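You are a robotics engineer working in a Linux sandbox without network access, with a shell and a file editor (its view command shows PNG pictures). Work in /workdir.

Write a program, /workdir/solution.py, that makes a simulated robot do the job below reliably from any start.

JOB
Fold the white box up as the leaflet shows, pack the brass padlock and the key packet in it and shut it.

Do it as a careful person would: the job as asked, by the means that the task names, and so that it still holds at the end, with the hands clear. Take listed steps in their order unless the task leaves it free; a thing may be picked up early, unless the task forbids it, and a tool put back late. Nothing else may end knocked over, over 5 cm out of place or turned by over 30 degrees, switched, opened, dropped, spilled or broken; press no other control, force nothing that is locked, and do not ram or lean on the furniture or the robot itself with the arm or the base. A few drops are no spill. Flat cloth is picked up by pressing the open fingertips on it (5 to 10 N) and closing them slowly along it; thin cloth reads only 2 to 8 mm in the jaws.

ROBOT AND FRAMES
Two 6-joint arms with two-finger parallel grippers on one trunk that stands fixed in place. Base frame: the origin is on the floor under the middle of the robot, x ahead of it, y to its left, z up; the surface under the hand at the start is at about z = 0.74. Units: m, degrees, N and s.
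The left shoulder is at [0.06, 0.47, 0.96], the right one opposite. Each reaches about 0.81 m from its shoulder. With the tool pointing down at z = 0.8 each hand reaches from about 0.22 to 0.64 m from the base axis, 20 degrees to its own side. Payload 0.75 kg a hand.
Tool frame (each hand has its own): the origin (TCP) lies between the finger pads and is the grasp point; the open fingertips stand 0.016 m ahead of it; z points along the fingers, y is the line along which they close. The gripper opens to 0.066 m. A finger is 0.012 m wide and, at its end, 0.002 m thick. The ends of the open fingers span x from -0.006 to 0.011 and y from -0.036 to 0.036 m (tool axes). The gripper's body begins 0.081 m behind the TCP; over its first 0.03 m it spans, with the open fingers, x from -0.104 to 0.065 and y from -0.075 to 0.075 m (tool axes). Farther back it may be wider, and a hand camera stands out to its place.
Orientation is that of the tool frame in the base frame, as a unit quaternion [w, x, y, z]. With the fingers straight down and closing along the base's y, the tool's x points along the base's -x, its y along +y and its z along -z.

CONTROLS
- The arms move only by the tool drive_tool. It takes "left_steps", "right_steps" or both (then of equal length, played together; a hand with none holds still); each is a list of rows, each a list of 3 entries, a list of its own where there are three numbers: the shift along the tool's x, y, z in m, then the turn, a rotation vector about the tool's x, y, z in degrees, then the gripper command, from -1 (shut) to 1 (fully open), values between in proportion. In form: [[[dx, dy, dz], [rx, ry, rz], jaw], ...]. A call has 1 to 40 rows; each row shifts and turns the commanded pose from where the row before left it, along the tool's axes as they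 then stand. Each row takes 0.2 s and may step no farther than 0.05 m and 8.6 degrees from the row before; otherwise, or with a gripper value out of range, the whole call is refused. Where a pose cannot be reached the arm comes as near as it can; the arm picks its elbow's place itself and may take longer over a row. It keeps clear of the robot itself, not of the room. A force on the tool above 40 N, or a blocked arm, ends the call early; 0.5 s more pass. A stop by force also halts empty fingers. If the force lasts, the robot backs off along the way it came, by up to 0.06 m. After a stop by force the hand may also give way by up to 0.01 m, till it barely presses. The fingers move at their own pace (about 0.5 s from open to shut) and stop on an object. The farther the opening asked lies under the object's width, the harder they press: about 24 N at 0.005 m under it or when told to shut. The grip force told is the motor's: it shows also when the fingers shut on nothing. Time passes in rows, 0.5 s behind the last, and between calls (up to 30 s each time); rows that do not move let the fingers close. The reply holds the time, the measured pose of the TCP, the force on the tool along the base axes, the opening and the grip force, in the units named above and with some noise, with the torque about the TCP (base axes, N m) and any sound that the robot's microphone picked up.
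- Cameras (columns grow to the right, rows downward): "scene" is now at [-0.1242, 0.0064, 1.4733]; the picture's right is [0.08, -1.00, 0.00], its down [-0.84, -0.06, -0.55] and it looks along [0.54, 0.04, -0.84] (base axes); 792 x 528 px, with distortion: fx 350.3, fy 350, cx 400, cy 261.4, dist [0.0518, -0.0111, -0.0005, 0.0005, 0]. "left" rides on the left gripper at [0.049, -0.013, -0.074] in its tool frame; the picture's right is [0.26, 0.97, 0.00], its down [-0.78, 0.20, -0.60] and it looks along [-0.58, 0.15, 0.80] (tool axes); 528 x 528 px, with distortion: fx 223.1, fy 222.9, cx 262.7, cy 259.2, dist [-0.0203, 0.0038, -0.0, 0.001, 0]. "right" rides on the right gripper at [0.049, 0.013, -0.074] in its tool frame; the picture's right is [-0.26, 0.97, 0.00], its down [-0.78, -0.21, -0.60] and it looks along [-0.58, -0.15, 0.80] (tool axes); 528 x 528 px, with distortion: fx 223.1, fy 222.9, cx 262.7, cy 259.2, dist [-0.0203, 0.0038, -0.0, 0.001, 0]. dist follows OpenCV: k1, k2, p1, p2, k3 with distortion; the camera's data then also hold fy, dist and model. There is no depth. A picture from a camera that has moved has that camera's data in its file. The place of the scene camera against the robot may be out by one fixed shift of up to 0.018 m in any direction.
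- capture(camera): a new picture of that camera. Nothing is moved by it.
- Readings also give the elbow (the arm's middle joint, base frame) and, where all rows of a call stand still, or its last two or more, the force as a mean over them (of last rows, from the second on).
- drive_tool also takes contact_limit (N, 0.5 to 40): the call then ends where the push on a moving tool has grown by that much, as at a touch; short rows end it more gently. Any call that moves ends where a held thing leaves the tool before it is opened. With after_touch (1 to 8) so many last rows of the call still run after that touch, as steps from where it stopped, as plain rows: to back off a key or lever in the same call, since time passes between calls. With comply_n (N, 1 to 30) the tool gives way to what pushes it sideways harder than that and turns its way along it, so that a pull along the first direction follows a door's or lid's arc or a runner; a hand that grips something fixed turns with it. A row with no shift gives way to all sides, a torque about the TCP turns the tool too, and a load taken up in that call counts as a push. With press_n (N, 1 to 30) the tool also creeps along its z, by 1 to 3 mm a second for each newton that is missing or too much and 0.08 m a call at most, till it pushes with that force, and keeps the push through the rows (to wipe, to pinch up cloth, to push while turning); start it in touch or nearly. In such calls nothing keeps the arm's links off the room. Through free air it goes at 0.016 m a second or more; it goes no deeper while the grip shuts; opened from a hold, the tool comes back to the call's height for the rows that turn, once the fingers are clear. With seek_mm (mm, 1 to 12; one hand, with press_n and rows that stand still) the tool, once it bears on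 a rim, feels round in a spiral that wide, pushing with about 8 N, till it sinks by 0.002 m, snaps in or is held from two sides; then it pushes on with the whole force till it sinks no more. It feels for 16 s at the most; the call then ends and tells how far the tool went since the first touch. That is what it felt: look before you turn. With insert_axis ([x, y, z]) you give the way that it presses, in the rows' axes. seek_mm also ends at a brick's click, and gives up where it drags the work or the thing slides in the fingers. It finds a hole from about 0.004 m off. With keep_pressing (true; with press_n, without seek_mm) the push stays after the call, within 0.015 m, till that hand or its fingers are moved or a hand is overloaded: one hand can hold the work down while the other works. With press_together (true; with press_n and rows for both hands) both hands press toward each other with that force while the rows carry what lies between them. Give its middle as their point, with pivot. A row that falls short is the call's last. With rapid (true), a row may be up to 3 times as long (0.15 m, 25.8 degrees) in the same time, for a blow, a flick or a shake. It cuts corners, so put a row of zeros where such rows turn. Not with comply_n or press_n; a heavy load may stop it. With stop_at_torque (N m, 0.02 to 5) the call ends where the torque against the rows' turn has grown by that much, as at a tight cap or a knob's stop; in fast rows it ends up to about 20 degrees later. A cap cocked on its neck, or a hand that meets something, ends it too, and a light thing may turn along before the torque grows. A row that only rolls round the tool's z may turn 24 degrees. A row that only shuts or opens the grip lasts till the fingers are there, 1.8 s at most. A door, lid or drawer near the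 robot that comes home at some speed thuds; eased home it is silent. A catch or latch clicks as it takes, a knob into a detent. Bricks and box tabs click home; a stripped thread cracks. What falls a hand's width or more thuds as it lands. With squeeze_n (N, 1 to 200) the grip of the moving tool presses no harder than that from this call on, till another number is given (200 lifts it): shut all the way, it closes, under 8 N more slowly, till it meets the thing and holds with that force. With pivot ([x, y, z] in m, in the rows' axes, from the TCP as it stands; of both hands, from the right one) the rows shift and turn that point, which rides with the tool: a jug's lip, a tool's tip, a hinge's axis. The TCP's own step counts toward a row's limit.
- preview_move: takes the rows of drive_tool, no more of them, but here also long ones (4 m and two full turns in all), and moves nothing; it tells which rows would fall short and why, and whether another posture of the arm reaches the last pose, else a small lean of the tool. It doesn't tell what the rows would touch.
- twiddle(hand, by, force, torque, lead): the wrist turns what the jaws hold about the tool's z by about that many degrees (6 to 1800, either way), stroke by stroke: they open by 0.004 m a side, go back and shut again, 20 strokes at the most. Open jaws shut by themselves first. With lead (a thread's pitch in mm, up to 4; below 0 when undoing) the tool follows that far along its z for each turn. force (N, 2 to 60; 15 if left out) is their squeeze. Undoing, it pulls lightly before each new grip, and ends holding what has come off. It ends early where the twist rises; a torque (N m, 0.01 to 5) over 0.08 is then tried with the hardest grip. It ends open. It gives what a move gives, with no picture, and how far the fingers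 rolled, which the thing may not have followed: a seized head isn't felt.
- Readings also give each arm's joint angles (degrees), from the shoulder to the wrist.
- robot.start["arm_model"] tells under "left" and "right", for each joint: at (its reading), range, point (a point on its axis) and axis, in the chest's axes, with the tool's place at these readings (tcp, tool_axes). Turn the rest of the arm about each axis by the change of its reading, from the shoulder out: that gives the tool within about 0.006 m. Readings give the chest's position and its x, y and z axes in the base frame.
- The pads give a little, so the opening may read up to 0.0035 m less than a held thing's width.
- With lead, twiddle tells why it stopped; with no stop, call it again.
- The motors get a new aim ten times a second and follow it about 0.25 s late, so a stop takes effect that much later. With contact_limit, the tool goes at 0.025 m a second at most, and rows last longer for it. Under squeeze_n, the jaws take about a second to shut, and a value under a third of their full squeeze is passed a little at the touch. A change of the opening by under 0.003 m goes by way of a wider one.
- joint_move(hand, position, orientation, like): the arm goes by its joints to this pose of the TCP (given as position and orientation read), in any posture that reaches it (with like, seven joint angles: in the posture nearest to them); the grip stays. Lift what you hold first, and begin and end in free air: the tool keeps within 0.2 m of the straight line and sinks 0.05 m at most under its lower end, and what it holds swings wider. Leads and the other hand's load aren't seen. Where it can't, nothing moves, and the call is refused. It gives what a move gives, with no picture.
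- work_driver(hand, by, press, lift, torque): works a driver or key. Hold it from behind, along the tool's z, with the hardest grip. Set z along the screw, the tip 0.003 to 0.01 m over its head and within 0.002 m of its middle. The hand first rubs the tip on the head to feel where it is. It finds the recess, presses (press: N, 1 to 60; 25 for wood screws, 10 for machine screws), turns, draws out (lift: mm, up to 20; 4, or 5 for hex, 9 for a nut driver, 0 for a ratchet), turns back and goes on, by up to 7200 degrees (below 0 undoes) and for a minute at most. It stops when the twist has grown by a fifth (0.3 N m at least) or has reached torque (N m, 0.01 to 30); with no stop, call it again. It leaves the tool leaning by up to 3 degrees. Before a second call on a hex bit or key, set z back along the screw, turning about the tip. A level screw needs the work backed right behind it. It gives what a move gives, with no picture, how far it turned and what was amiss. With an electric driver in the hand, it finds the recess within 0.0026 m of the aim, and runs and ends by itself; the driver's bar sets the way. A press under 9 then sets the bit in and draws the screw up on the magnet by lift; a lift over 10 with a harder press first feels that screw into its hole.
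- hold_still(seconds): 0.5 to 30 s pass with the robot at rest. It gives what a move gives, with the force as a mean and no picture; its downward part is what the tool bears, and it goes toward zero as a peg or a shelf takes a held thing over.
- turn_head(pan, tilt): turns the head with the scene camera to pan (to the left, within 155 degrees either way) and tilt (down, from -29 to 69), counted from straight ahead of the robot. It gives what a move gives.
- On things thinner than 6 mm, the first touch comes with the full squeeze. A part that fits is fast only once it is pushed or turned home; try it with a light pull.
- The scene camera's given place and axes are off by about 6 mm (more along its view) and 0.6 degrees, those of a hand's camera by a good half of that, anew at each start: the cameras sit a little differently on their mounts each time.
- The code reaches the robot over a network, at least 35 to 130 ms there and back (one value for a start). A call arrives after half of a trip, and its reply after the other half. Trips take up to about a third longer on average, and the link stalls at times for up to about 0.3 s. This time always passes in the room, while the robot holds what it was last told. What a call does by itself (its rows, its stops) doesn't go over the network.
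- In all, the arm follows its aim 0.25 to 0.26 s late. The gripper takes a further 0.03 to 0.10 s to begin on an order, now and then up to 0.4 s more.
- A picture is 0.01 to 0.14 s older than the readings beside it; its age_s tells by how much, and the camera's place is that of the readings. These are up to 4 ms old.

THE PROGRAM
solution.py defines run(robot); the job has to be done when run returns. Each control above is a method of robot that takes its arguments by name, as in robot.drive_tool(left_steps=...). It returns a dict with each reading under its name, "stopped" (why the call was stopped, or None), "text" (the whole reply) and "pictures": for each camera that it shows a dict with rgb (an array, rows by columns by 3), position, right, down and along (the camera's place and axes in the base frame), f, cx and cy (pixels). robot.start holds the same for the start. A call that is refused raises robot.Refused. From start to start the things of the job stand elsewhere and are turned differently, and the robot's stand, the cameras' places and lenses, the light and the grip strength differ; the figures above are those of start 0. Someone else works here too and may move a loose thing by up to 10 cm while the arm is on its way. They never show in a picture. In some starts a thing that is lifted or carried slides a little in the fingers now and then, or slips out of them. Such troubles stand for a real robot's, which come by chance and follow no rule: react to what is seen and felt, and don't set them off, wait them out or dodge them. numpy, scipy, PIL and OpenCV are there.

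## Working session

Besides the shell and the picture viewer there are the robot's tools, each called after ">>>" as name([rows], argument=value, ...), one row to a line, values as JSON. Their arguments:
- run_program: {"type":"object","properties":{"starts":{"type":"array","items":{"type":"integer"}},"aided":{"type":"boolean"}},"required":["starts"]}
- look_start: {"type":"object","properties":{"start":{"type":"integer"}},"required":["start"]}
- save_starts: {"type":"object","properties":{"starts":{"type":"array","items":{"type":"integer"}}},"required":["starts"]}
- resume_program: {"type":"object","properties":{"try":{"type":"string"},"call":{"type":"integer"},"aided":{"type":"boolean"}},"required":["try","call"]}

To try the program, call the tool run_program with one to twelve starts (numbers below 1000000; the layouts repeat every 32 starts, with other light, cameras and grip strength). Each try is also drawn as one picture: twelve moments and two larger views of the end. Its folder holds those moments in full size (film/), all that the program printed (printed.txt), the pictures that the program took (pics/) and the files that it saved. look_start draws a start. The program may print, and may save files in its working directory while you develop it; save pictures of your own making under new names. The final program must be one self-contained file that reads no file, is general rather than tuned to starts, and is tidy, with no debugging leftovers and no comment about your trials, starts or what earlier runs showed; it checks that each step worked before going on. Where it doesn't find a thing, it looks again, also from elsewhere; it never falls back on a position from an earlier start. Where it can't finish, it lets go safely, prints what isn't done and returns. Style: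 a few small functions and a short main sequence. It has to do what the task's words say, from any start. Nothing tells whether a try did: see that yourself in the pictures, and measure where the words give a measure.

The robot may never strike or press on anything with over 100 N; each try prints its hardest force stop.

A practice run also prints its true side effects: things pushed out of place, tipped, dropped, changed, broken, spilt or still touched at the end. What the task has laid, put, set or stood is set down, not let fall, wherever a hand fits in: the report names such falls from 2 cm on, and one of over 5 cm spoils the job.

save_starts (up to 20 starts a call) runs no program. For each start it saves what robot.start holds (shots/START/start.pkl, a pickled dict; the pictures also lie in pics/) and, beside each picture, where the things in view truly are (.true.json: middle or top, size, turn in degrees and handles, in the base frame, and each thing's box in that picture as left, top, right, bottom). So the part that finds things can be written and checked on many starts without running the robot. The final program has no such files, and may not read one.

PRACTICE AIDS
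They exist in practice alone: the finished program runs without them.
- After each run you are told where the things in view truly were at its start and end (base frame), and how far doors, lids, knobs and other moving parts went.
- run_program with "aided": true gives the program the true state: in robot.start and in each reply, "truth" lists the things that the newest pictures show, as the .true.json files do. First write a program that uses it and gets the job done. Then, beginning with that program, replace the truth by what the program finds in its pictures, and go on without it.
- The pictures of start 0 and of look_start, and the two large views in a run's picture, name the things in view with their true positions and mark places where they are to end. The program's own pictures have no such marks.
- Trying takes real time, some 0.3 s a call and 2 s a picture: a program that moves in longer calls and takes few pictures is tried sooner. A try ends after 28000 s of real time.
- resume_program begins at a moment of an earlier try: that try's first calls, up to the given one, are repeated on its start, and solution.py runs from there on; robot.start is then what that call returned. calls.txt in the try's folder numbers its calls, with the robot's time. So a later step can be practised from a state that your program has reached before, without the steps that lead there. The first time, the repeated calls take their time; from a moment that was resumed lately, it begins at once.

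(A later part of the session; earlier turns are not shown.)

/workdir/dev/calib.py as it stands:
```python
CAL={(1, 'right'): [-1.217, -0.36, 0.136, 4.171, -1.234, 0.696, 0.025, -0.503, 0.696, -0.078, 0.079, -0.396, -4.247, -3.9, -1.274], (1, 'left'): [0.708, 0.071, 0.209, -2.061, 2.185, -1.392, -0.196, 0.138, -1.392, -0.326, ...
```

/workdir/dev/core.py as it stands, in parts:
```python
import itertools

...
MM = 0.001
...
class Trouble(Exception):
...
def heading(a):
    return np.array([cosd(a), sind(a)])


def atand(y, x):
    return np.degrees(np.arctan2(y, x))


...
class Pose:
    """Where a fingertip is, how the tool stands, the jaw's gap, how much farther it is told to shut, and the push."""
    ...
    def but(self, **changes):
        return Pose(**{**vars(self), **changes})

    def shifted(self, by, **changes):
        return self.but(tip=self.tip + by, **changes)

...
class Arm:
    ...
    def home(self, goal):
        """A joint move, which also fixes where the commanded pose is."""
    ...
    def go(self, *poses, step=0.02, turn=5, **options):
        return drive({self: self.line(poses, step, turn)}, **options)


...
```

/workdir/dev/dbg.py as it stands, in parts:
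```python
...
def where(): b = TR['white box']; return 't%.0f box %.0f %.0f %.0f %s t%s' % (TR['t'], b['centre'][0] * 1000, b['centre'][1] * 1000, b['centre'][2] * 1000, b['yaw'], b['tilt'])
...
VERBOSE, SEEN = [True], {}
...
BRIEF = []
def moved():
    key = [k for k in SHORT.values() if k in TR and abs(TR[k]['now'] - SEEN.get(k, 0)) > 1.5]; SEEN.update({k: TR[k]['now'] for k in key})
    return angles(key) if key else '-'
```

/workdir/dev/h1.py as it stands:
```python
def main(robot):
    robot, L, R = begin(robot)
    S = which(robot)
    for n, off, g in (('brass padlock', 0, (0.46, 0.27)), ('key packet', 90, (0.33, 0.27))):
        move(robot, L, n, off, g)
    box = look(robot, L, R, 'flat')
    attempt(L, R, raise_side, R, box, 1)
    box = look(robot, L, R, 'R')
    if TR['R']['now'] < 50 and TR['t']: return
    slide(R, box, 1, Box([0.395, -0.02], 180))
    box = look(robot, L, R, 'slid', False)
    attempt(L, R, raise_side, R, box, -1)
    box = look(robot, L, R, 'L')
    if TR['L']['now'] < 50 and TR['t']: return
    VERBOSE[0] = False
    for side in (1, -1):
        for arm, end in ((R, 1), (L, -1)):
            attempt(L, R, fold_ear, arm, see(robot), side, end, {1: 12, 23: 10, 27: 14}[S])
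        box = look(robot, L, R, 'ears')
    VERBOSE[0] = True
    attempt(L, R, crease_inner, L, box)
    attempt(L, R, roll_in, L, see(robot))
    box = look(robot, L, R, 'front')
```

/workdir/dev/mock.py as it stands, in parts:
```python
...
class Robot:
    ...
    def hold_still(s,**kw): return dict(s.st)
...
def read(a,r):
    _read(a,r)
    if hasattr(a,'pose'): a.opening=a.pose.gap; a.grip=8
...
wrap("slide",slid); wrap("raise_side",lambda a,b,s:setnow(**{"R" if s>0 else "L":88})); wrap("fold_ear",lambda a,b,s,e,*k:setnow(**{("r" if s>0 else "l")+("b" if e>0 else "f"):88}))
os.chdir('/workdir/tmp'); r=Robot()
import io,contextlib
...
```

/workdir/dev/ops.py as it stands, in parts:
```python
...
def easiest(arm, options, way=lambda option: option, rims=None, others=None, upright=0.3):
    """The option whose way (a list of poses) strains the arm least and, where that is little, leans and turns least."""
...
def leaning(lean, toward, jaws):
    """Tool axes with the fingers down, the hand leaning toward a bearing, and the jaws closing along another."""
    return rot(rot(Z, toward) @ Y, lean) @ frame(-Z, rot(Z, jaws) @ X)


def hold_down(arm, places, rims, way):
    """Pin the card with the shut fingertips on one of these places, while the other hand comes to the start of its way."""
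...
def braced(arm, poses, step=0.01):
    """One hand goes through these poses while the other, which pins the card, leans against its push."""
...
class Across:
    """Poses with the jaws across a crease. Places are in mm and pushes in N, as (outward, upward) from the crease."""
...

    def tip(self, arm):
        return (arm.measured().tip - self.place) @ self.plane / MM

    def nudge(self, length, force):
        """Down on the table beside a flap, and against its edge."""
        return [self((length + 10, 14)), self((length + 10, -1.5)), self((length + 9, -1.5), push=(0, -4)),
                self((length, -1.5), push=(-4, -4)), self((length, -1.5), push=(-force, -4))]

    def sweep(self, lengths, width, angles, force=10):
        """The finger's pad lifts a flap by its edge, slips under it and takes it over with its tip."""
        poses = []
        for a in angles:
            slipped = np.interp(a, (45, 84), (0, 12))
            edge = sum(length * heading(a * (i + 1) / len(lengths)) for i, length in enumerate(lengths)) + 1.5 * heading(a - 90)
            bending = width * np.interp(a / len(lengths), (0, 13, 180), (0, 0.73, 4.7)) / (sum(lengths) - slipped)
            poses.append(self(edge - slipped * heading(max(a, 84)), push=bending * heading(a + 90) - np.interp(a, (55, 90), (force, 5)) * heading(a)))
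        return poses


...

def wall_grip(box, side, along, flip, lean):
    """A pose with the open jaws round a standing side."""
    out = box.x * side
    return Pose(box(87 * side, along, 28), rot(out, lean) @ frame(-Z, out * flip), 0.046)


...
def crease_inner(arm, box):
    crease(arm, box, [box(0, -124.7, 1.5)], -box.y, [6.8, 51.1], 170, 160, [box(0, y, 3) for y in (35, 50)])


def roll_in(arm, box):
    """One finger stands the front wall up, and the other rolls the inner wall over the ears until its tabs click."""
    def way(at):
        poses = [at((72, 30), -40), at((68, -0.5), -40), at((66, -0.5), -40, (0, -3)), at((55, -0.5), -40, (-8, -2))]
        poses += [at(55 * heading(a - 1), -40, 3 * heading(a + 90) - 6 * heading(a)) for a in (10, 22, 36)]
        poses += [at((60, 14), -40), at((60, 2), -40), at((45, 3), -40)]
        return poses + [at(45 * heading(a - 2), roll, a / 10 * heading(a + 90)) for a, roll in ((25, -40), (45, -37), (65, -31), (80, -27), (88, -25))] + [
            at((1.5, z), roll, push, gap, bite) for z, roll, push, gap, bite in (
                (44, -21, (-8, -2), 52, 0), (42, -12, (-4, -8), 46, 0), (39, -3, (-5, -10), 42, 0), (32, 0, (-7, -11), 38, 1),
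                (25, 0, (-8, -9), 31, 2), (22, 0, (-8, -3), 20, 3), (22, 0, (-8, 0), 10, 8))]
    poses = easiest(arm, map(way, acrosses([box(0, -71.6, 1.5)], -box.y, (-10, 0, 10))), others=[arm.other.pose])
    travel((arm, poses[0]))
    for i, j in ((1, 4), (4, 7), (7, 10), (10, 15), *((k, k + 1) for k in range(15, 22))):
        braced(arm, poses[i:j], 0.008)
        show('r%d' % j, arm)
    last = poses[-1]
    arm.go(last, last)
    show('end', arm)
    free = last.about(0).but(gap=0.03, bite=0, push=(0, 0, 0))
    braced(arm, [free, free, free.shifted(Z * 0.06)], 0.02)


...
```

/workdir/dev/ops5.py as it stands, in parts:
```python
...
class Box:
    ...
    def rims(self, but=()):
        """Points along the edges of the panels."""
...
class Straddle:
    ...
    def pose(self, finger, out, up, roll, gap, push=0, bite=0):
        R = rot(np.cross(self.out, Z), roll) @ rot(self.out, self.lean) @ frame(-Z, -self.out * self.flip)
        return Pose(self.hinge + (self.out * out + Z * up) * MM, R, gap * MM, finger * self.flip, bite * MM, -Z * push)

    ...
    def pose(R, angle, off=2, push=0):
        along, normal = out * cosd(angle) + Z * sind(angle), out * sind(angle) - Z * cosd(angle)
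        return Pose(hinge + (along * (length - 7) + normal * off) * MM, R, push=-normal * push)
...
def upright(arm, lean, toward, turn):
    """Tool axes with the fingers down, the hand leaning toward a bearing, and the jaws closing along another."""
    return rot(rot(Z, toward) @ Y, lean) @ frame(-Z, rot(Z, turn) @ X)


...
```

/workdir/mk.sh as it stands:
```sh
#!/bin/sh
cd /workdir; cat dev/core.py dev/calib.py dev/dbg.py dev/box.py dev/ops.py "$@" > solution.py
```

```bash
cd /workdir
python3 - <<'E'
s=open('dev/ops.py').read()
a=s.index('    def sweep(self'); b=s.index('def wall_grip(')
s=s[:a]+'''    def sweep(self, lengths, width, angles, force=7):
        """The finger's pad lifts a flap by its edge, slips under it and takes it over with its tip.

        Of a double crease the outer one gives way while the pad overhangs, and the inner one after that."""
        poses = []
        for a in angles:
            roll = np.interp(a, (32, 46, 76, 86), (-6, 12, 12, -10)) if len(lengths) > 1 else -6
            slipped, link = np.interp(a, (35, 80), (0, 11)), np.interp(a, (0, 32, 82, 180), (0, 16, 16, 114))
            edge = sum(lengths[:-1]) * heading(link) + lengths[-1] * heading(a) + 1.5 * heading(a - 90)
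            bending = width * np.interp(a / len(lengths), (0, 13, 150), (0, 0.95, 1.2)) / (sum(lengths) - slipped)
            push = bending * heading(a + 90) - np.interp(a, (45, 80), (force, 1)) * heading(a)
            poses.append(self(edge - slipped * heading(max(a, 90 + roll)), roll, push))
        return poses


def acrosses(places, out, leans=range(-40, 41, 10)):
    return [Across(place, out, flip, lean) for place in places for flip in (1, -1) for lean in leans]


def crease(arm, box, places, out, lengths, width, top, pins, extra=0, seconds=4):
    """While the other hand pins the blank, fold a flap far over, so that it springs back to upright.

    A slow first stroke, aimed at the pin, leaves the flap's edge a little off the table, so that the next gets a sure hold."""
    def way(at):
        return at.nudge(length, 0)[:2] + at.sweep(lengths, width, np.linspace(20, top, 5))

    def beside(at, pin):
        return at.moved(at.axis * np.clip((pin - at.place) @ at.axis, -0.075, 0.075))
    length, first = sum(lengths), 12 + 13 * len(lengths)
    at = easiest(arm, acrosses(places, out), lambda at: way(beside(at, pins[0]))[:3] + way(at), box.rims(),
                 [Pose(pins[0], leaning(40, 90 * arm.other.outward[1], 0))])
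    hold_down(arm.other, pins, box.rims(), way(beside(at, pins[0]))[:3] + way(at))
    for force in (13, 15, 17):
        aimed = beside(at, arm.other.pose.tip)
        braced(arm, aimed.nudge(length, force))
        off = np.clip(aimed.tip(arm)[0] + 1 - length, -8, 5)
        at, aimed = at.moved(out * off * MM), aimed.moved(out * off * MM)
        for part in np.array_split(np.arange(2, first + 0.1, len(lengths)), 3 if VERBOSE[0] else 1):
            braced(arm, aimed.sweep(lengths, width, part, force))
            BRIEF.append('(%.0f %s)' % (np.linalg.norm(aimed.tip(arm)) - length, moved()))
        braced(arm, aimed.sweep(lengths, width, [first], 2) + aimed.nudge(length, 0)[:1] + at.nudge(length, 7) + at.sweep(lengths, width, np.linspace(6, first + 6, 6)))
        BRIEF.append('off %.0f 2nd(%.0f %s) %s' % (off, np.linalg.norm(at.tip(arm)) - length, moved(), where()))
        if np.linalg.norm(at.tip(arm)) > length - 9:
            break
        braced(arm, at.sweep(lengths, width, [first], 0))
    else:
        print(' '.join(BRIEF)); BRIEF.clear()
        raise Trouble('a flap would not lift')
    poses = at.sweep(lengths, width, np.arange(top, first + 9, -8)[::-1])
    for part in np.array_split(poses, 5 if VERBOSE[0] and len(lengths) > 1 else 1):
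        braced(arm, part)
        BRIEF.append('%s %s' % (moved(), at.tip(arm).round()))
    for push in np.arange(5, extra + 1, 3):
        if np.linalg.norm(arm.force) < 32 and atand(*at.tip(arm)[::-1]) < top + 2:
            arm.go(poses[-1].but(push=poses[-1].push - Z * push))
    arm.robot.hold_still(seconds=seconds)
    BRIEF.append('held %s tip %s F%s %s' % (moved(), at.tip(arm).round(), arm.force.round(), arm.pose.push.round()))
    back = [pose.but(push=(0, 0, 0)) for pose in poses[-2:-10:-2]]
    braced(arm, back + [back[-1].shifted(out * 0.015 + Z * 0.02)], 0.02)
    print(' '.join(BRIEF)); BRIEF.clear()


def raise_side(arm, box, side):
    toward = np.sign(box.y @ arm.outward)
    crease(arm, box, [box(86.5 * side, y * toward, 1.5) for y in (15, 30)], box.x * side, [53], 137, 148,
           [box(-20 * side, -y * toward, 3) for y in (45, 55)], 23, 10)


'''+s[b:]
s=s.replace('''    def tip(self, arm):''','''    def moved(self, by):
        other = copy.copy(self)
        other.place = self.place + by
        return other

    def tip(self, arm):''')
s=s.replace("[6.8, 51.1], 170, 160,","[6.8, 51.1], 170, 155,")
a=s.index("        return poses + [at(45 * heading(a - 2)"); b=s.index("    poses = easiest(arm, map(way, acrosses([box(0, -71.6")
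s=s[:a]+'''        return poses + [at(45 * heading(a - 2), roll, 3.5 * heading(a + 90)) for a, roll in ((25, -40), (45, -37), (65, -31), (80, -27), (89, -25))] + [
            at((1.5, z), roll, push, gap, bite) for z, roll, push, gap, bite in (
                (44, -21, (-4, -1), 52, 0), (42, -12, (-3, -3), 46, 0), (39, -3, (-3, -4), 42, 0), (32, 0, (-4, -4), 38, 0),
                (23, 0, (-5, -4), 34, 1), (14, 0, (-5, -2), 28, 1), (12, 0, (-5, 0), 10, 10))]
'''+s[b:]
s=s.replace("3 * heading(a + 90) - 6 * heading(a)) for a in (10, 22, 36)","3 * heading(a + 90) - 8 * heading(a)) for a in (10, 22, 36)").replace("-22]","-24]").replace("-22 * Z","-24 * Z")
open('dev/ops.py','w').write(s)
c=open('dev/core.py').read().replace("import itertools","import copy\nimport itertools",1); open('dev/core.py','w').write(c)
m=open('dev/mock.py').read()
m=m.replace("os.chdir(","G['Across'].tip=lambda s,a:(a.pose.tip-s.place)@s.plane*1000\nos.chdir("); open('dev/mock.py','w').write(m)
E
sed -i 's/{1: 12, 23: 10, 27: 14}\[S\]/{1: 17, 23: 19, 27: 15}[S]/' dev/h1.py
./mk.sh dev/h1.py; for s in 1 23 27; do python3 dev/mock.py $s v | grep -v '^[ (]' | cut -c1-230; done
```

```text
flat t0 box 422 -65 741 173.0 t0  l0.39 l0.44
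R t0 box 422 -65 741 173.0 t0 R=88 r0.76 l0.49
slid t0 box 395 -20 740 180 t0 R=88 r0.37
L t0 box 395 -20 740 180 t0 R=88 L=88 r1.11[ 1.11  1.06  0.26  0.72 -3.28  0.67  0.02] l0.12
ears t0 box 395 -20 740 180 t0 R=88 L=88 rf=88 rb=88 r0.56 l0.50 l0.85 r0.51
ears t0 box 395 -20 740 180 t0 R=88 L=88 rf=88 lf=88 rb=88 lb=88 r0.85 l0.66 l0.55 r0.52
front t0 box 395 -20 740 180 t0 R=88 L=88 rf=88 lf=88 rb=88 lb=88 l0.48 r0.45 l0.94[ 0.94  0.52  0.32 -0.25 -3.22  0.92]
ok rows 1151
left [ -58.  -13.   51.  -81.   18. -133.] [-16.  56. 124.   9.  82. 144.]
right [ 16. -10.  31.  -8.  24.  -1.] [ 64.  73. 128.  81.  73. 159.]
flat t0 box 424 -49 741 -173.0 t0  l0.12 l0.27
R t0 box 424 -49 741 -173.0 t0 R=88 r0.64 l0.47
slid t0 box 395 -20 740 180 t0 R=88 r0.37
L t0 box 395 -20 740 180 t0 R=88 L=88 r1.11[ 1.11  1.06  0.26  0.72 -3.28  0.67  0.02] l0.12
ears t0 box 395 -20 740 180 t0 R=88 L=88 rf=88 rb=88 r0.56 l0.50 l0.85 r0.51
ears t0 box 395 -20 740 180 t0 R=88 L=88 rf=88 lf=88 rb=88 lb=88 r0.85 l0.66 l0.55 r0.52
front t0 box 395 -20 740 180 t0 R=88 L=88 rf=88 lf=88 rb=88 lb=88 l0.48 r0.45 l0.94[ 0.94  0.52  0.32 -0.25 -3.22  0.92]
ok rows 1128
left [ -55.  -10.   45.  -81.   24. -146.] [-14.  59. 122.   7.  90. 145.]
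right [ 16. -10.  26.  -3.  24.  -4.] [ 61.  76. 127.  80.  74. 147.]
flat t0 box 407 -38 741 -168.0 t0  l0.12 l0.59
R t0 box 407 -38 741 -168.0 t0 R=88 r0.61 l0.42
slid t0 box 395 -20 740 180 t0 R=88 r0.37
L t0 box 395 -20 740 180 t0 R=88 L=88 r1.11[ 1.11  1.06  0.26  0.72 -3.28  0.67  0.02] l0.12
ears t0 box 395 -20 740 180 t0 R=88 L=88 rf=88 rb=88 r0.56 l0.51 l0.86 r0.51
ears t0 box 395 -20 740 180 t0 R=88 L=88 rf=88 lf=88 rb=88 r0.86 l0.66 l0.55 r0.52
front t0 box 395 -20 740 180 t0 R=88 L=88 rf=88 lf=88 rb=88 l0.48 r0.45 l0.94[ 0.94  0.52  0.32 -0.25 -3.22  0.92]
ok rows 1153
left [ -58.  -13.   51.  -82.   17. -137.] [-16.  56. 124.  44.  82. 146.]
right [ 13. -12.  34.   2.  23.  -1.] [ 60.  71. 129.  88.  72. 150.]
```

```bash
cd /workdir && python3 - <<'E'
s=open('dev/ops.py').read()
s=s.replace("for y in (15, 30)], box.x * side","for y in (35, 50)], box.x * side").replace("for y in (45, 55)], 23, 10)","for y in (15, 25)], 23, 10)")
s=s.replace("at.axis * np.clip((pin - at.place) @ at.axis, -0.075, 0.075)","at.axis * 0.85 * ((pin - at.place) @ at.axis)")
s=s.replace("hold_down(arm.other, pins, box.rims(), way(beside(at, pins[0]))[:3] + way(at))","hold_down(arm.other, pins, box.rims(), way(beside(at, pins[0]))[:3] + way(at) + [way(at)[-1].shifted(-out * 0.03)])")
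open('dev/ops.py','w').write(s)
E
sed -i 's/Box(\[0.395, -0.02\], 180)/Box([0.385, -0.025], 180)/' dev/h1.py
./mk.sh dev/h1.py; for s in 1 23 27; do python3 dev/mock.py $s v | grep -v '^[ (]' | cut -c1-230 | sed 's/t0 box.*t0//'; done
```

```text
flat   l0.39 l0.44
R  R=88 r0.84 l0.60
slid  R=88 r0.33
L  R=88 L=88 r0.80 l0.30
ears  R=88 L=88 rf=88 rb=88 r0.69 l0.60 l0.85 r0.56
ears  R=88 L=88 rf=88 lf=88 rb=88 lb=88 r0.85 l0.62 l0.51 r0.50
front  R=88 L=88 rf=88 lf=88 rb=88 lb=88 l0.46 r0.49 l0.70
ok rows 1143
left [ -59.  -13.   67.  -96.   16. -138.] [-16.  56. 124.  13.  71. 143.]
right [ 16. -10.  54.  -4.  17.  -1.] [ 63.  62. 125.  81.  73. 162.]
flat   l0.12 l0.27
R  R=88 r0.47 l0.46
slid  R=88 r0.29
L  R=88 L=88 r0.80 l0.30
ears  R=88 L=88 rf=88 rb=88 r0.69 l0.60 l0.85 r0.56
ears  R=88 L=88 rf=88 lf=88 rb=88 lb=88 r0.85 l0.62 l0.50 r0.50
front  R=88 L=88 rf=88 lf=88 rb=88 lb=88 l0.46 r0.49 l0.70
ok rows 1178
left [ -56.  -10.   62.  -94.   23. -136.] [-14.  56. 122.   9.  77. 144.]
right [  16.  -10.   52.   -3.   24. -149.] [ 62.  63. 125.  91.  74. 160.]
flat   l0.12 l0.59
R  R=88 r0.63 l0.48
slid  R=88 r0.29
L  R=88 L=88 r0.80 l0.30
ears  R=88 L=88 rf=88 rb=88 r0.69 l0.60 l0.86 r0.56
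ears  R=88 L=88 rf=88 lf=88 rb=88 r0.86 l0.62 l0.51 r0.51
front  R=88 L=88 rf=88 lf=88 rb=88 l0.46 r0.49 l0.70
ok rows 1169
left [ -59.  -13.   68.  -95.   16. -138.] [-16.  54. 124.  44.  74. 146.]
right [ 13. -12.  56.   2.  21.  -1.] [ 61.  61. 126.  87.  72. 162.]
```

>>> run_program(starts=[1,23,27], aided=true)

```text
start 1: the program ran to its end; ended at 247 s after 125 calls; force stops 1, the hardest at 40 N; side effects: none; picture: runs/050_start1/film.png
truly, at the start (base frame, m): white box middle [0.422, -0.065, 0.741], turned 173.0 degrees; brass padlock middle [0.492, 0.198, 0.748], turned 16.0 degrees; white box inside top [0.422, -0.066, 0.743], turned 173.0 degrees; key packet middle [0.41, 0.216, 0.748], turned 3.0 degrees; white box right side middle [0.31, -0.051, 0.741], turned to -0.0 degrees (shut 90.0, open 0.0); white box inner wall middle [0.441, 0.092, 0.741], turned to -0.0 degrees (shut 90.0, open 0.0); white box right back ear middle [0.298, -0.148, 0.741], turned to 0.0 degrees (shut 90.0, open 0.0); white box right front ear middle [0.322, 0.046, 0.741], turned to -0.0 degrees (shut 90.0, open 0.0); white box back wall middle [0.41, -0.162, 0.741], turned to -0.0 degrees (shut 90.0, open 0.0); white box wall top middle [0.438, 0.063, 0.741], turned to -0.0 degrees (shut 90.0, open 0.0); white box front wall middle [0.434, 0.033, 0.741], turned to -0.0 degrees (shut 90.0, open 0.0); white box right lid wing middle [0.298, -0.245, 0.741], turned to 0.0 degrees (shut 90.0, open 0.0); white box left side middle [0.535, -0.078, 0.741], turned to -0.0 degrees (shut 90.0, open 0.0); white box lid middle [0.399, -0.254, 0.741], turned to 0.0 degrees (shut 90.0, open 0.0); white box left back ear middle [0.523, -0.175, 0.741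], turned to 0.0 degrees (shut 90.0, open 0.0); white box left front ear middle [0.546, 0.019, 0.741], turned to -0.0 degrees (shut 90.0, open 0.0)
truly, at the end (base frame, m): white box middle [0.378, -0.068, 0.742], turned 178.0 degrees; brass padlock middle [0.461, 0.269, 0.748], turned -13.0 degrees; white box inside top [0.378, -0.07, 0.743], turned 178.0 degrees; key packet middle [0.331, 0.268, 0.748], turned 91.0 degrees; white box inner wall middle [0.383, 0.089, 0.744], turned to 2.3 degrees (shut 90.0, open 0.0); white box lid middle [0.371, -0.259, 0.742], turned to 0.1 degrees (shut 90.0, open 0.0); white box right front ear middle [0.322, 0.002, 0.769], turned to 89.0 degrees (shut 90.0, open 0.0); white box wall top middle [0.382, 0.06, 0.742], turned to 2.7 degrees (shut 90.0, open 0.0); white box right back ear middle [0.318, -0.133, 0.769], turned to 93.2 degrees (shut 90.0, open 0.0); white box back wall middle [0.374, -0.166, 0.742], turned to 0.2 degrees (shut 90.0, open 0.0); white box front wall middle [0.381, 0.03, 0.742], turned to -1.2 degrees (shut 90.0, open 0.0); white box right lid wing middle [0.269, -0.259, 0.742], turned to 0.0 degrees (shut 90.0, open 0.0); white box left back ear middle [0.433, -0.138, 0.768], turned to 91.6 degrees (shut 90.0, open 0.0); white box left front ear middle [0.437, -0.004, 0.769], turned to 93.1 degrees (shut 90.0, open 0.0); white box lid flap middle [0.368, -0.348, 0.742], turned to 0.0 degrees (shut 90.0, open 0.0); white box left lid wing middle [0.473, -0.266, 0.742], turned to 0.0 degrees (shut 90.0, open 0.0)
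truly, parts that move: white box right side turns from 90 (shut) to 0 (open) degrees: -0 at the start, -0 to 158.8 on the way, 88.9 at the end; white box inner wall turns from 90 (shut) to 0 (open) degrees: -0 at the start, -0.2 to 17.9 on the way, 2.3 at the end; white box right back ear turns from 90 (shut) to 0 (open) degrees: 0 at the start, -71.5 to 162.9 on the way, 93.2 at the end; white box right front ear turns from 90 (shut) to 0 (open) degrees: -0 at the start, -71.5 to 155.8 on the way, 89 at the end; white box back wall turns from 90 (shut) to 0 (open) degrees: -0 at the start, -0.3 to 0.2 on the way, 0.2 at the end; white box wall top turns from 90 (shut) to 0 (open) degrees: -0 at the start, -0.1 to 17.9 on the way, 2.7 at the end; white box front wall turns from 90 (shut) to 0 (open) degrees: -0 at the start, -1.5 to 3.4 on the way, -1.2 at the end; white box right lid wing turns from 90 (shut) to 0 (open) degrees: 0 at the start, 0 to 0 on the way, 0 at the end
flat t28 box 422 -65 741 173.0 t0  l0.39 l0.44
(-1 R=7) (-1 R=13) (-1 R=20) off -0 2nd(-4 R=34) t47 box 423 -64 741 173.0 t0 R=138 rf=-5 rb=-5 [-27.  23.] held R=159 rf=-72 rb=-72 tip [-31.  18.] F[ 2.  4. 20.] [  1.  -0. -27.]
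R t72 box 419 -59 741 174.0 t0 R=94 rf=-40 rb=-40 r0.84 l0.60
slid t81 box 385 -29 742 180.0 t0 R=90 rf=-40 rb=-40 r0.31
(-2 R=90 L=8 rf=-40 rb=-40) (-1 L=18) (-2 L=26) off 0 2nd(-6 L=35) t100 box 384 -30 741 179.0 t0 L=138 lf=-4 lb=-4 [-31.  29.] held L=149 lf=-37 lb=-32 tip [-25.  16.] F[ 8.  1. 19.] [ -1.   0. -27.]
L t125 box 380 -24 742 179.0 t0 R=90 L=89 rf=-40 lf=-19 rb=-40 lb=-16 r0.77 l0.33
ears t160 box 386 -31 741 177.0 t0 R=89 L=88 rf=89 lf=-18 rb=93 lb=-16 r0.71 l0.58 l0.85 r0.59
ears t196 box 385 -32 741 177.0 t0 R=89 L=90 rf=89 lf=93 rb=93 lb=92 r0.85 l0.74 l0.70 r0.50
  ! 214.7 stopped in row 13 (right hand): the force on the tool passed its limit at 40 N (the readings are from after the stop); the commanded pose is now the measured one
TROUBLE crease_inner the arms were stopped: stopped in row 13 (right hand): the force on the tool passed its limit at 40 N (the readings are from after the stop); the commanded pose is now the measured one t215 box 386 -32 741 177.0 t0 R=89 L=90 rf=89 lf=93 rb=93 lb=92 T=5 I=4
  r4 t226 box 378 -61 742 178.0 t0 T=2 I=2 l e[-12 -15   4] r[-1  0 -2] F[-6  7  6] g66.1/0
  r7  F=-1 l e[-14 -13   2] r[-1  0 -2] F[ 1 -1 -8] g66.2/0
  r10 t230 box 378 -68 742 178.0 t0 F=-1 l e[2 2 1] r[0 0 0] F[-7  7  5] g66.1/0
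  r15  F=-1 l e[-8 -6  3] r[0 0 0] F[-8 12  1] g66.2/0
  r16  F=-1 l e[-8 -7  2] r[-1  0  0] F[-8 10  2] g52.1/0
  r17  F=-1 l e[-8 -3 -1] r[0 0 0] F[-7 12  1] g46.4/0
  r18  F=-1 l e[-9 -4 -2] r[ 0  0 -1] F[-9 14  2] g42.3/0
  r19  F=-1 l e[-11  -6  -2] r[ 0  0 -1] F[-7 13  2] g38.4/0
  r20  F=-1 l e[-11 -11  -1] r[-1  0 -1] F[0 0 4] g33.6/0
  r21  F=-1 l e[ -9 -13   3] r[-1  0 -1] F[ 1 -2  4] g27.4/0
  r22  F=-1 l e[ -9 -18   4] r[-1  0 -1] F[ 11 -16  -7] g0.3/17
  end  F=-1 l e[-10 -18   4] r[-1  0 -1] F[  9 -16  -6] g0.3/17
front t247 box 378 -68 742 178.0 t0 R=89 L=89 rf=89 lf=93 rb=93 lb=92 F=-1 T=3 I=2 l0.34 r0.50 l0.63

start 23: the program ran to its end; ended at 273 s after 129 calls; force stops 0; side effects: none; picture: runs/050_start23/film.png
truly, at the start (base frame, m): white box middle [0.424, -0.049, 0.741], turned -173.0 degrees; brass padlock middle [0.382, 0.335, 0.748], turned -17.0 degrees; white box inside top [0.424, -0.051, 0.743], turned -173.0 degrees; key packet middle [0.422, 0.204, 0.748], turned -35.0 degrees; white box right side middle [0.312, -0.062, 0.741], turned to -0.0 degrees (shut 90.0, open 0.0); white box right front ear middle [0.3, 0.034, 0.741], turned to -0.0 degrees (shut 90.0, open 0.0); white box right back ear middle [0.323, -0.159, 0.741], turned to 0.0 degrees (shut 90.0, open 0.0); white box front wall middle [0.413, 0.048, 0.741], turned to -0.0 degrees (shut 90.0, open 0.0); white box back wall middle [0.436, -0.147, 0.741], turned to -0.0 degrees (shut 90.0, open 0.0); white box wall top middle [0.409, 0.078, 0.741], turned to -0.0 degrees (shut 90.0, open 0.0); white box inner wall middle [0.406, 0.107, 0.741], turned to -0.0 degrees (shut 90.0, open 0.0); white box left side middle [0.536, -0.036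, 0.741], turned to -0.0 degrees (shut 90.0, open 0.0); white box right lid wing middle [0.345, -0.254, 0.741], turned to 0.0 degrees (shut 90.0, open 0.0); white box left front ear middle [0.525, 0.061, 0.741], turned to -0.0 degrees (shut 90.0, open 0.0); white box lid middle [0.446, -0.239, 0.741], turned to -0.0 degrees (shut 90.0, open 0.0); white box left back ear middle [0.548, -0.133, 0.741], turned to 0.0 degrees (shut 90.0, open 0.0)
truly, at the end (base frame, m): white box middle [0.384, -0.026, 0.741], turned 178.0 degrees; brass padlock middle [0.457, 0.272, 0.748], turned 0.0 degrees; white box inside top [0.384, -0.028, 0.743], turned 178.0 degrees; key packet middle [0.329, 0.27, 0.748], turned -90.0 degrees; white box wall top middle [0.388, 0.076, 0.786], turned to 79.1 degrees (shut 90.0, open 0.0); white box inner wall middle [0.387, 0.051, 0.8], turned to 23.1 degrees (shut 90.0, open 0.0); white box lid middle [0.377, -0.217, 0.742], turned to -0.1 degrees (shut 90.0, open 0.0); white box front wall middle [0.387, 0.062, 0.762], turned to 51.4 degrees (shut 90.0, open 0.0); white box right back ear middle [0.324, -0.092, 0.768], turned to 90.0 degrees (shut 90.0, open 0.0); white box back wall middle [0.38, -0.124, 0.742], turned to 0.1 degrees (shut 90.0, open 0.0); white box right lid wing middle [0.275, -0.216, 0.742], turned to 0.0 degrees (shut 90.0, open 0.0); white box left back ear middle [0.438, -0.095, 0.768], turned to 92.1 degrees (shut 90.0, open 0.0); white box lid flap middle [0.373, -0.305, 0.741], turned to 0.0 degrees (shut 90.0, open 0.0); white box left lid wing middle [0.478, -0.224, 0.742], turned to 0.0 degrees (shut 90.0, open 0.0); white box right side middle [0.297, -0.023, 0.768], turned to 90.1 degrees (shut 90.0, open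 0.0); white box left side middle [0.47, -0.029, 0.768], turned to 90.1 degrees (shut 90.0, open 0.0)
truly, parts that move: white box right side turns from 90 (shut) to 0 (open) degrees: -0 at the start, -0 to 151.2 on the way, 90.1 at the end; white box right front ear turns from 90 (shut) to 0 (open) degrees: -0 at the start, -46 to 157.2 on the way, 88.9 at the end; white box right back ear turns from 90 (shut) to 0 (open) degrees: 0 at the start, -46 to 158 on the way, 90 at the end; white box front wall turns from 90 (shut) to 0 (open) degrees: -0 at the start, -0.1 to 90.5 on the way, 51.4 at the end; white box back wall turns from 90 (shut) to 0 (open) degrees: -0 at the start, -0.3 to 0.3 on the way, 0.1 at the end; white box wall top turns from 90 (shut) to 0 (open) degrees: -0 at the start, -0.1 to 136.1 on the way, 79.1 at the end; white box inner wall turns from 90 (shut) to 0 (open) degrees: -0 at the start, -0.1 to 42.6 on the way, 23.1 at the end; white box left side turns from 90 (shut) to 0 (open) degrees: -0 at the start, -0 to 150 on the way, 90.1 at the end
flat t29 box 424 -49 741 -173.0 t0  l0.12 l0.27
(-1 R=4) (-1 R=11) (-1 R=20) off -1 2nd(-3 R=32) t51 box 425 -50 741 -173.0 t0 R=140 rf=-9 rb=-9 [-29.  24.] held R=151 rf=-46 rb=-46 tip [-21.  13.] F[-2.  2. 23.] [  1.   0. -27.]
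R t78 box 420 -43 741 -172.0 t0 R=90 rf=-23 rb=-23 r0.47 l0.46
slid t88 box 384 -28 742 180.0 t0 R=90 rf=-23 rb=-23 r0.29
(-1 R=90 L=11 rf=-23 rb=-23) (-1 L=20) (-1 L=28) off 1 2nd(-5 L=34) t107 box 384 -29 741 179.0 t0 L=136 lf=-2 lb=-2 [-29.  30.] held L=150 lf=-42 lb=-36 tip [-27.  18.] F[ 9.  4. 20.] [ -1.   0. -27.]
L t132 box 379 -23 742 179.0 t0 R=90 L=90 rf=-23 lf=-22 rb=-23 lb=-18 r0.77 l0.32
ears t170 box 382 -26 741 178.0 t0 R=90 L=89 rf=90 lf=-22 rb=90 lb=-18 r0.71 l0.58 l0.86 r0.58
ears t211 box 383 -25 741 178.0 t0 R=90 L=90 rf=90 lf=91 rb=90 lb=93 r0.85 l0.66 l0.60 r0.50
(-1 L=90 rf=90 lf=91 rb=90 lb=93 F=3 T=3 I=2) (-0 T=9 I=8) (-1 F=-0 T=20 I=16) off 1 2nd(-1 F=4) t232 box 383 -25 741 178.0 t0 F=-0 T=43 I=18 [31. 43.] F=8 T=64 I=15 [ 4. 45.] F=5 T=87 [-9. 42.] F=2 T=115 [-23.  32.] F=-0 T=134 [-32.  22.] held T=136 I=13 tip [-32.  22.] F[-10.  14.   5.] [-0. -1. -4.]
  r4 t252 box 384 -25 741 178.0 t0 T=78 I=6 l e[-4 -2  1] r[0 1 0] F[-11  19  10] g65.8/0
  r7  F=36 l e[-4 -1 -1] r[0 0 0] F[ 1  6 -7] g65.8/0
  r10  F=14 l e[1 1 1] r[0 0 0] F[-7  6  4] g65.7/0
  r15  F=87 l e[-1  2  0] r[0 0 0] F[-8 13  2] g65.8/1
  r16  rf=92 F=90 l e[-1  0  2] r[0 0 0] F[-9 14  5] g52.4/2
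  r17  T=88 l e[-1  0  0] r[0 0 0] F[-8 12  3] g45.6/1
  r18  rf=90 T=98 I=12 l e[-4  0 -1] r[0 0 0] F[-10  17   4] g43.6/4
  r19  I=20 l e[-3  0  4] r[0 0 0] F[-11  20  10] g39.2/4
  r20  I=35 l e[-1  0  6] r[0 0 0] F[-4  8 15] g33.6/10
  ! 264.9 stopped in row 2 (left hand): the held thing left the tool; the commanded pose is now the measured one
TROUBLE roll_in the arms were stopped: stopped in row 2 (left hand): the held thing left the tool; the commanded pose is now the measured one t265 box 384 -25 741 178.0 t0 R=90 L=90 rf=90 lf=90 rb=90 lb=93 F=90 T=98 I=43
front t272 box 384 -26 741 178.0 t0 R=90 L=90 rf=89 lf=89 rb=90 lb=92 F=51 T=79 I=23 l0.46 r0.49 l0.62

start 27: the program ran to its end; ended at 269 s after 129 calls; force stops 0; side effects: none; picture: runs/050_start27/film.png
truly, at the start (base frame, m): white box middle [0.407, -0.038, 0.741], turned -168.0 degrees; brass padlock middle [0.44, 0.208, 0.748], turned -31.0 degrees; white box inside top [0.407, -0.039, 0.743], turned -168.0 degrees; key packet middle [0.602, 0.157, 0.748], turned -13.0 degrees; white box inner wall middle [0.374, 0.117, 0.741], turned to -0.0 degrees (shut 90.0, open 0.0); white box wall top middle [0.38, 0.088, 0.741], turned to -0.0 degrees (shut 90.0, open 0.0); white box front wall middle [0.386, 0.059, 0.741], turned to -0.0 degrees (shut 90.0, open 0.0); white box left front ear middle [0.497, 0.081, 0.741], turned to -0.0 degrees (shut 90.0, open 0.0); white box right front ear middle [0.276, 0.034, 0.741], turned to -0.0 degrees (shut 90.0, open 0.0); white box right side middle [0.296, -0.061, 0.741], turned to -0.0 degrees (shut 90.0, open 0.0); white box right back ear middle [0.316, -0.157, 0.741], turned to 0.0 degrees (shut 90.0, open 0.0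); white box back wall middle [0.427, -0.134, 0.741], turned to -0.0 degrees (shut 90.0, open 0.0); white box left side middle [0.517, -0.014, 0.741], turned to -0.0 degrees (shut 90.0, open 0.0); white box right lid wing middle [0.347, -0.249, 0.741], turned to 0.0 degrees (shut 90.0, open 0.0); lever key middle [0.366, 0.527, 0.781], turned -90.0 degrees; white box lid middle [0.447, -0.225, 0.741], turned to 0.0 degrees (shut 90.0, open 0.0)
truly, at the end (base frame, m): white box middle [0.383, 0.013, 0.741], turned 179.0 degrees; brass padlock middle [0.459, 0.273, 0.748], turned 0.0 degrees; white box inside top [0.383, 0.012, 0.743], turned 179.0 degrees; key packet middle [0.33, 0.269, 0.748], turned 90.0 degrees; white box wall top middle [0.385, 0.116, 0.786], turned to 77.8 degrees (shut 90.0, open 0.0); white box inner wall middle [0.384, 0.09, 0.801], turned to 22.7 degrees (shut 90.0, open 0.0); white box lid middle [0.378, -0.178, 0.742], turned to -0.2 degrees (shut 90.0, open 0.0); white box front wall middle [0.385, 0.101, 0.762], turned to 51.5 degrees (shut 90.0, open 0.0); white box right back ear middle [0.324, -0.052, 0.768], turned to 93.2 degrees (shut 90.0, open 0.0); white box back wall middle [0.38, -0.085, 0.742], turned to 0.1 degrees (shut 90.0, open 0.0); white box right lid wing middle [0.276, -0.179, 0.742], turned to 0.0 degrees (shut 90.0, open 0.0); white box left back ear middle [0.438, -0.053, 0.768], turned to 97.3 degrees (shut 90.0, open 0.0); white box lid flap middle [0.376, -0.266, 0.742], turned to 0.3 degrees (shut 90.0, open 0.0); white box left lid wing middle [0.48, -0.183, 0.742], turned to 0.0 degrees (shut 90.0, open 0.0); white box right side middle [0.296, 0.015, 0.768], turned to 90.7 degrees (shut 90.0, open 0.0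); white box left side middle [0.469, 0.011, 0.768], turned to 90.4 degrees (shut 90.0, open 0.0)
truly, parts that move: white box inner wall turns from 90 (shut) to 0 (open) degrees: -0 at the start, -0.2 to 49.1 on the way, 22.7 at the end; white box wall top turns from 90 (shut) to 0 (open) degrees: -0 at the start, -0.2 to 134.2 on the way, 77.8 at the end; white box front wall turns from 90 (shut) to 0 (open) degrees: -0 at the start, -0.1 to 90.7 on the way, 51.5 at the end; white box left front ear turns from 90 (shut) to 0 (open) degrees: -0 at the start, -42.5 to 163.5 on the way, 89.4 at the end; white box right front ear turns from 90 (shut) to 0 (open) degrees: -0 at the start, -66.3 to 162.9 on the way, 89.4 at the end; white box right side turns from 90 (shut) to 0 (open) degrees: -0 at the start, -0.1 to 157.1 on the way, 90.7 at the end; white box right back ear turns from 90 (shut) to 0 (open) degrees: 0 at the start, -62.8 to 166.3 on the way, 93.2 at the end; white box back wall turns from 90 (shut) to 0 (open) degrees: -0 at the start, -0.3 to 0.7 on the way, 0.1 at the end
flat t32 box 407 -38 741 -168.0 t0  l0.12 l0.59
(-1 R=4) (-1 R=12) (-1 R=20) off -1 2nd(-3 R=31) t51 box 409 -37 741 -167.0 t0 R=139 rf=-6 rb=-6 [-30.  25.] held R=157 rf=-66 rb=-63 tip [-34.  18.] F[-3. -0. 20.] [  1.   0. -27.]
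R t76 box 403 -30 741 -167.0 t0 R=93 rf=-37 rb=-35 r0.63 l0.48
slid t86 box 385 -28 742 180.0 t0 R=90 rf=-37 rb=-35 r0.29
(-1 R=90 L=10 rf=-37 rb=-35) (-1 L=18) (-1 L=28) off -0 2nd(-6 L=37) t105 box 384 -29 741 179.0 t0 L=136 lf=-2 lb=-2 [-29.  28.] held L=150 lf=-42 lb=-36 tip [-28.  17.] F[10.  5. 19.] [ -1.   0. -27.]
L t130 box 379 -21 741 179.0 t0 R=90 L=90 rf=-37 lf=-22 rb=-35 lb=-18 r0.78 l0.33
ears t167 box 381 -24 742 178.0 t0 R=90 L=89 rf=94 lf=-22 rb=94 lb=-18 r0.71 l0.58 l0.86 r0.60
ears t209 box 380 -25 741 179.0 t0 R=90 L=90 rf=94 lf=94 rb=94 lb=98 r0.86 l0.64 l0.55 r0.51
(-1 L=90 rf=94 lf=94 rb=94 lb=98 F=3) (-1 F=1 T=10 I=10) (-2 T=16 I=17) off 0 2nd(-3 F=5 T=21 I=19) t229 box 381 -24 741 179.0 t0 F=-0 T=44 I=22 [29. 42.] F=7 T=61 I=19 [ 5. 44.] F=5 T=86 [-11.  41.] F=2 T=114 [-25.  31.] F=1 T=132 [-32.  23.] held T=134 I=16 tip [-32.  23.] F[-7. 11.  4.] [-0. -1. -4.]
  r4 t249 box 381 -24 741 179.0 t0 T=77 I=8 l e[-1 -3  1] r[0 0 0] F[-6 15 11] g65.9/0
  r7  F=34 l e[-2 -2 -2] r[0 0 0] F[ 3  4 -8] g65.9/1
  r10  F=13 l e[ 0 -1 -1] r[0 0 0] F[-5  7  4] g65.8/0
  r15  F=91 l e[ 0 -1 -1] r[0 0 0] F[-8 12  1] g65.9/0
  r16 t256 box 382 -24 741 179.0 t0 rf=97 lf=97 l e[ 1 -1  0] r[0 0 0] F[-7 14  5] g52.9/2
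  r17  T=87 l e[ 1 -1 -1] r[0 0 1] F[-6 12  3] g45.8/2
  r18  rf=94 lf=94 T=94 I=14 l e[ 1 -1  0] r[0 0 0] F[-5 13  5] g41.9/1
  r19  T=99 I=20 l e[ 2 -1  3] r[0 0 0] F[-6 15  9] g38.8/2
  r20  I=37 l e[ 4 -1  4] r[0 0 0] F[-2 10 14] g32.9/7
  ! 261.3 stopped in row 2 (left hand): the held thing left the tool; the commanded pose is now the measured one
TROUBLE roll_in the arms were stopped: stopped in row 2 (left hand): the held thing left the tool; the commanded pose is now the measured one t261 box 382 -25 741 179.0 t0 R=91 L=91 rf=92 lf=92 rb=94 lb=98 F=90 T=98 I=49
front t269 box 383 13 741 179.0 t0 R=91 L=90 rf=89 lf=89 rb=93 lb=97 F=52 T=78 I=23 l0.44 r0.49 l0.67
```

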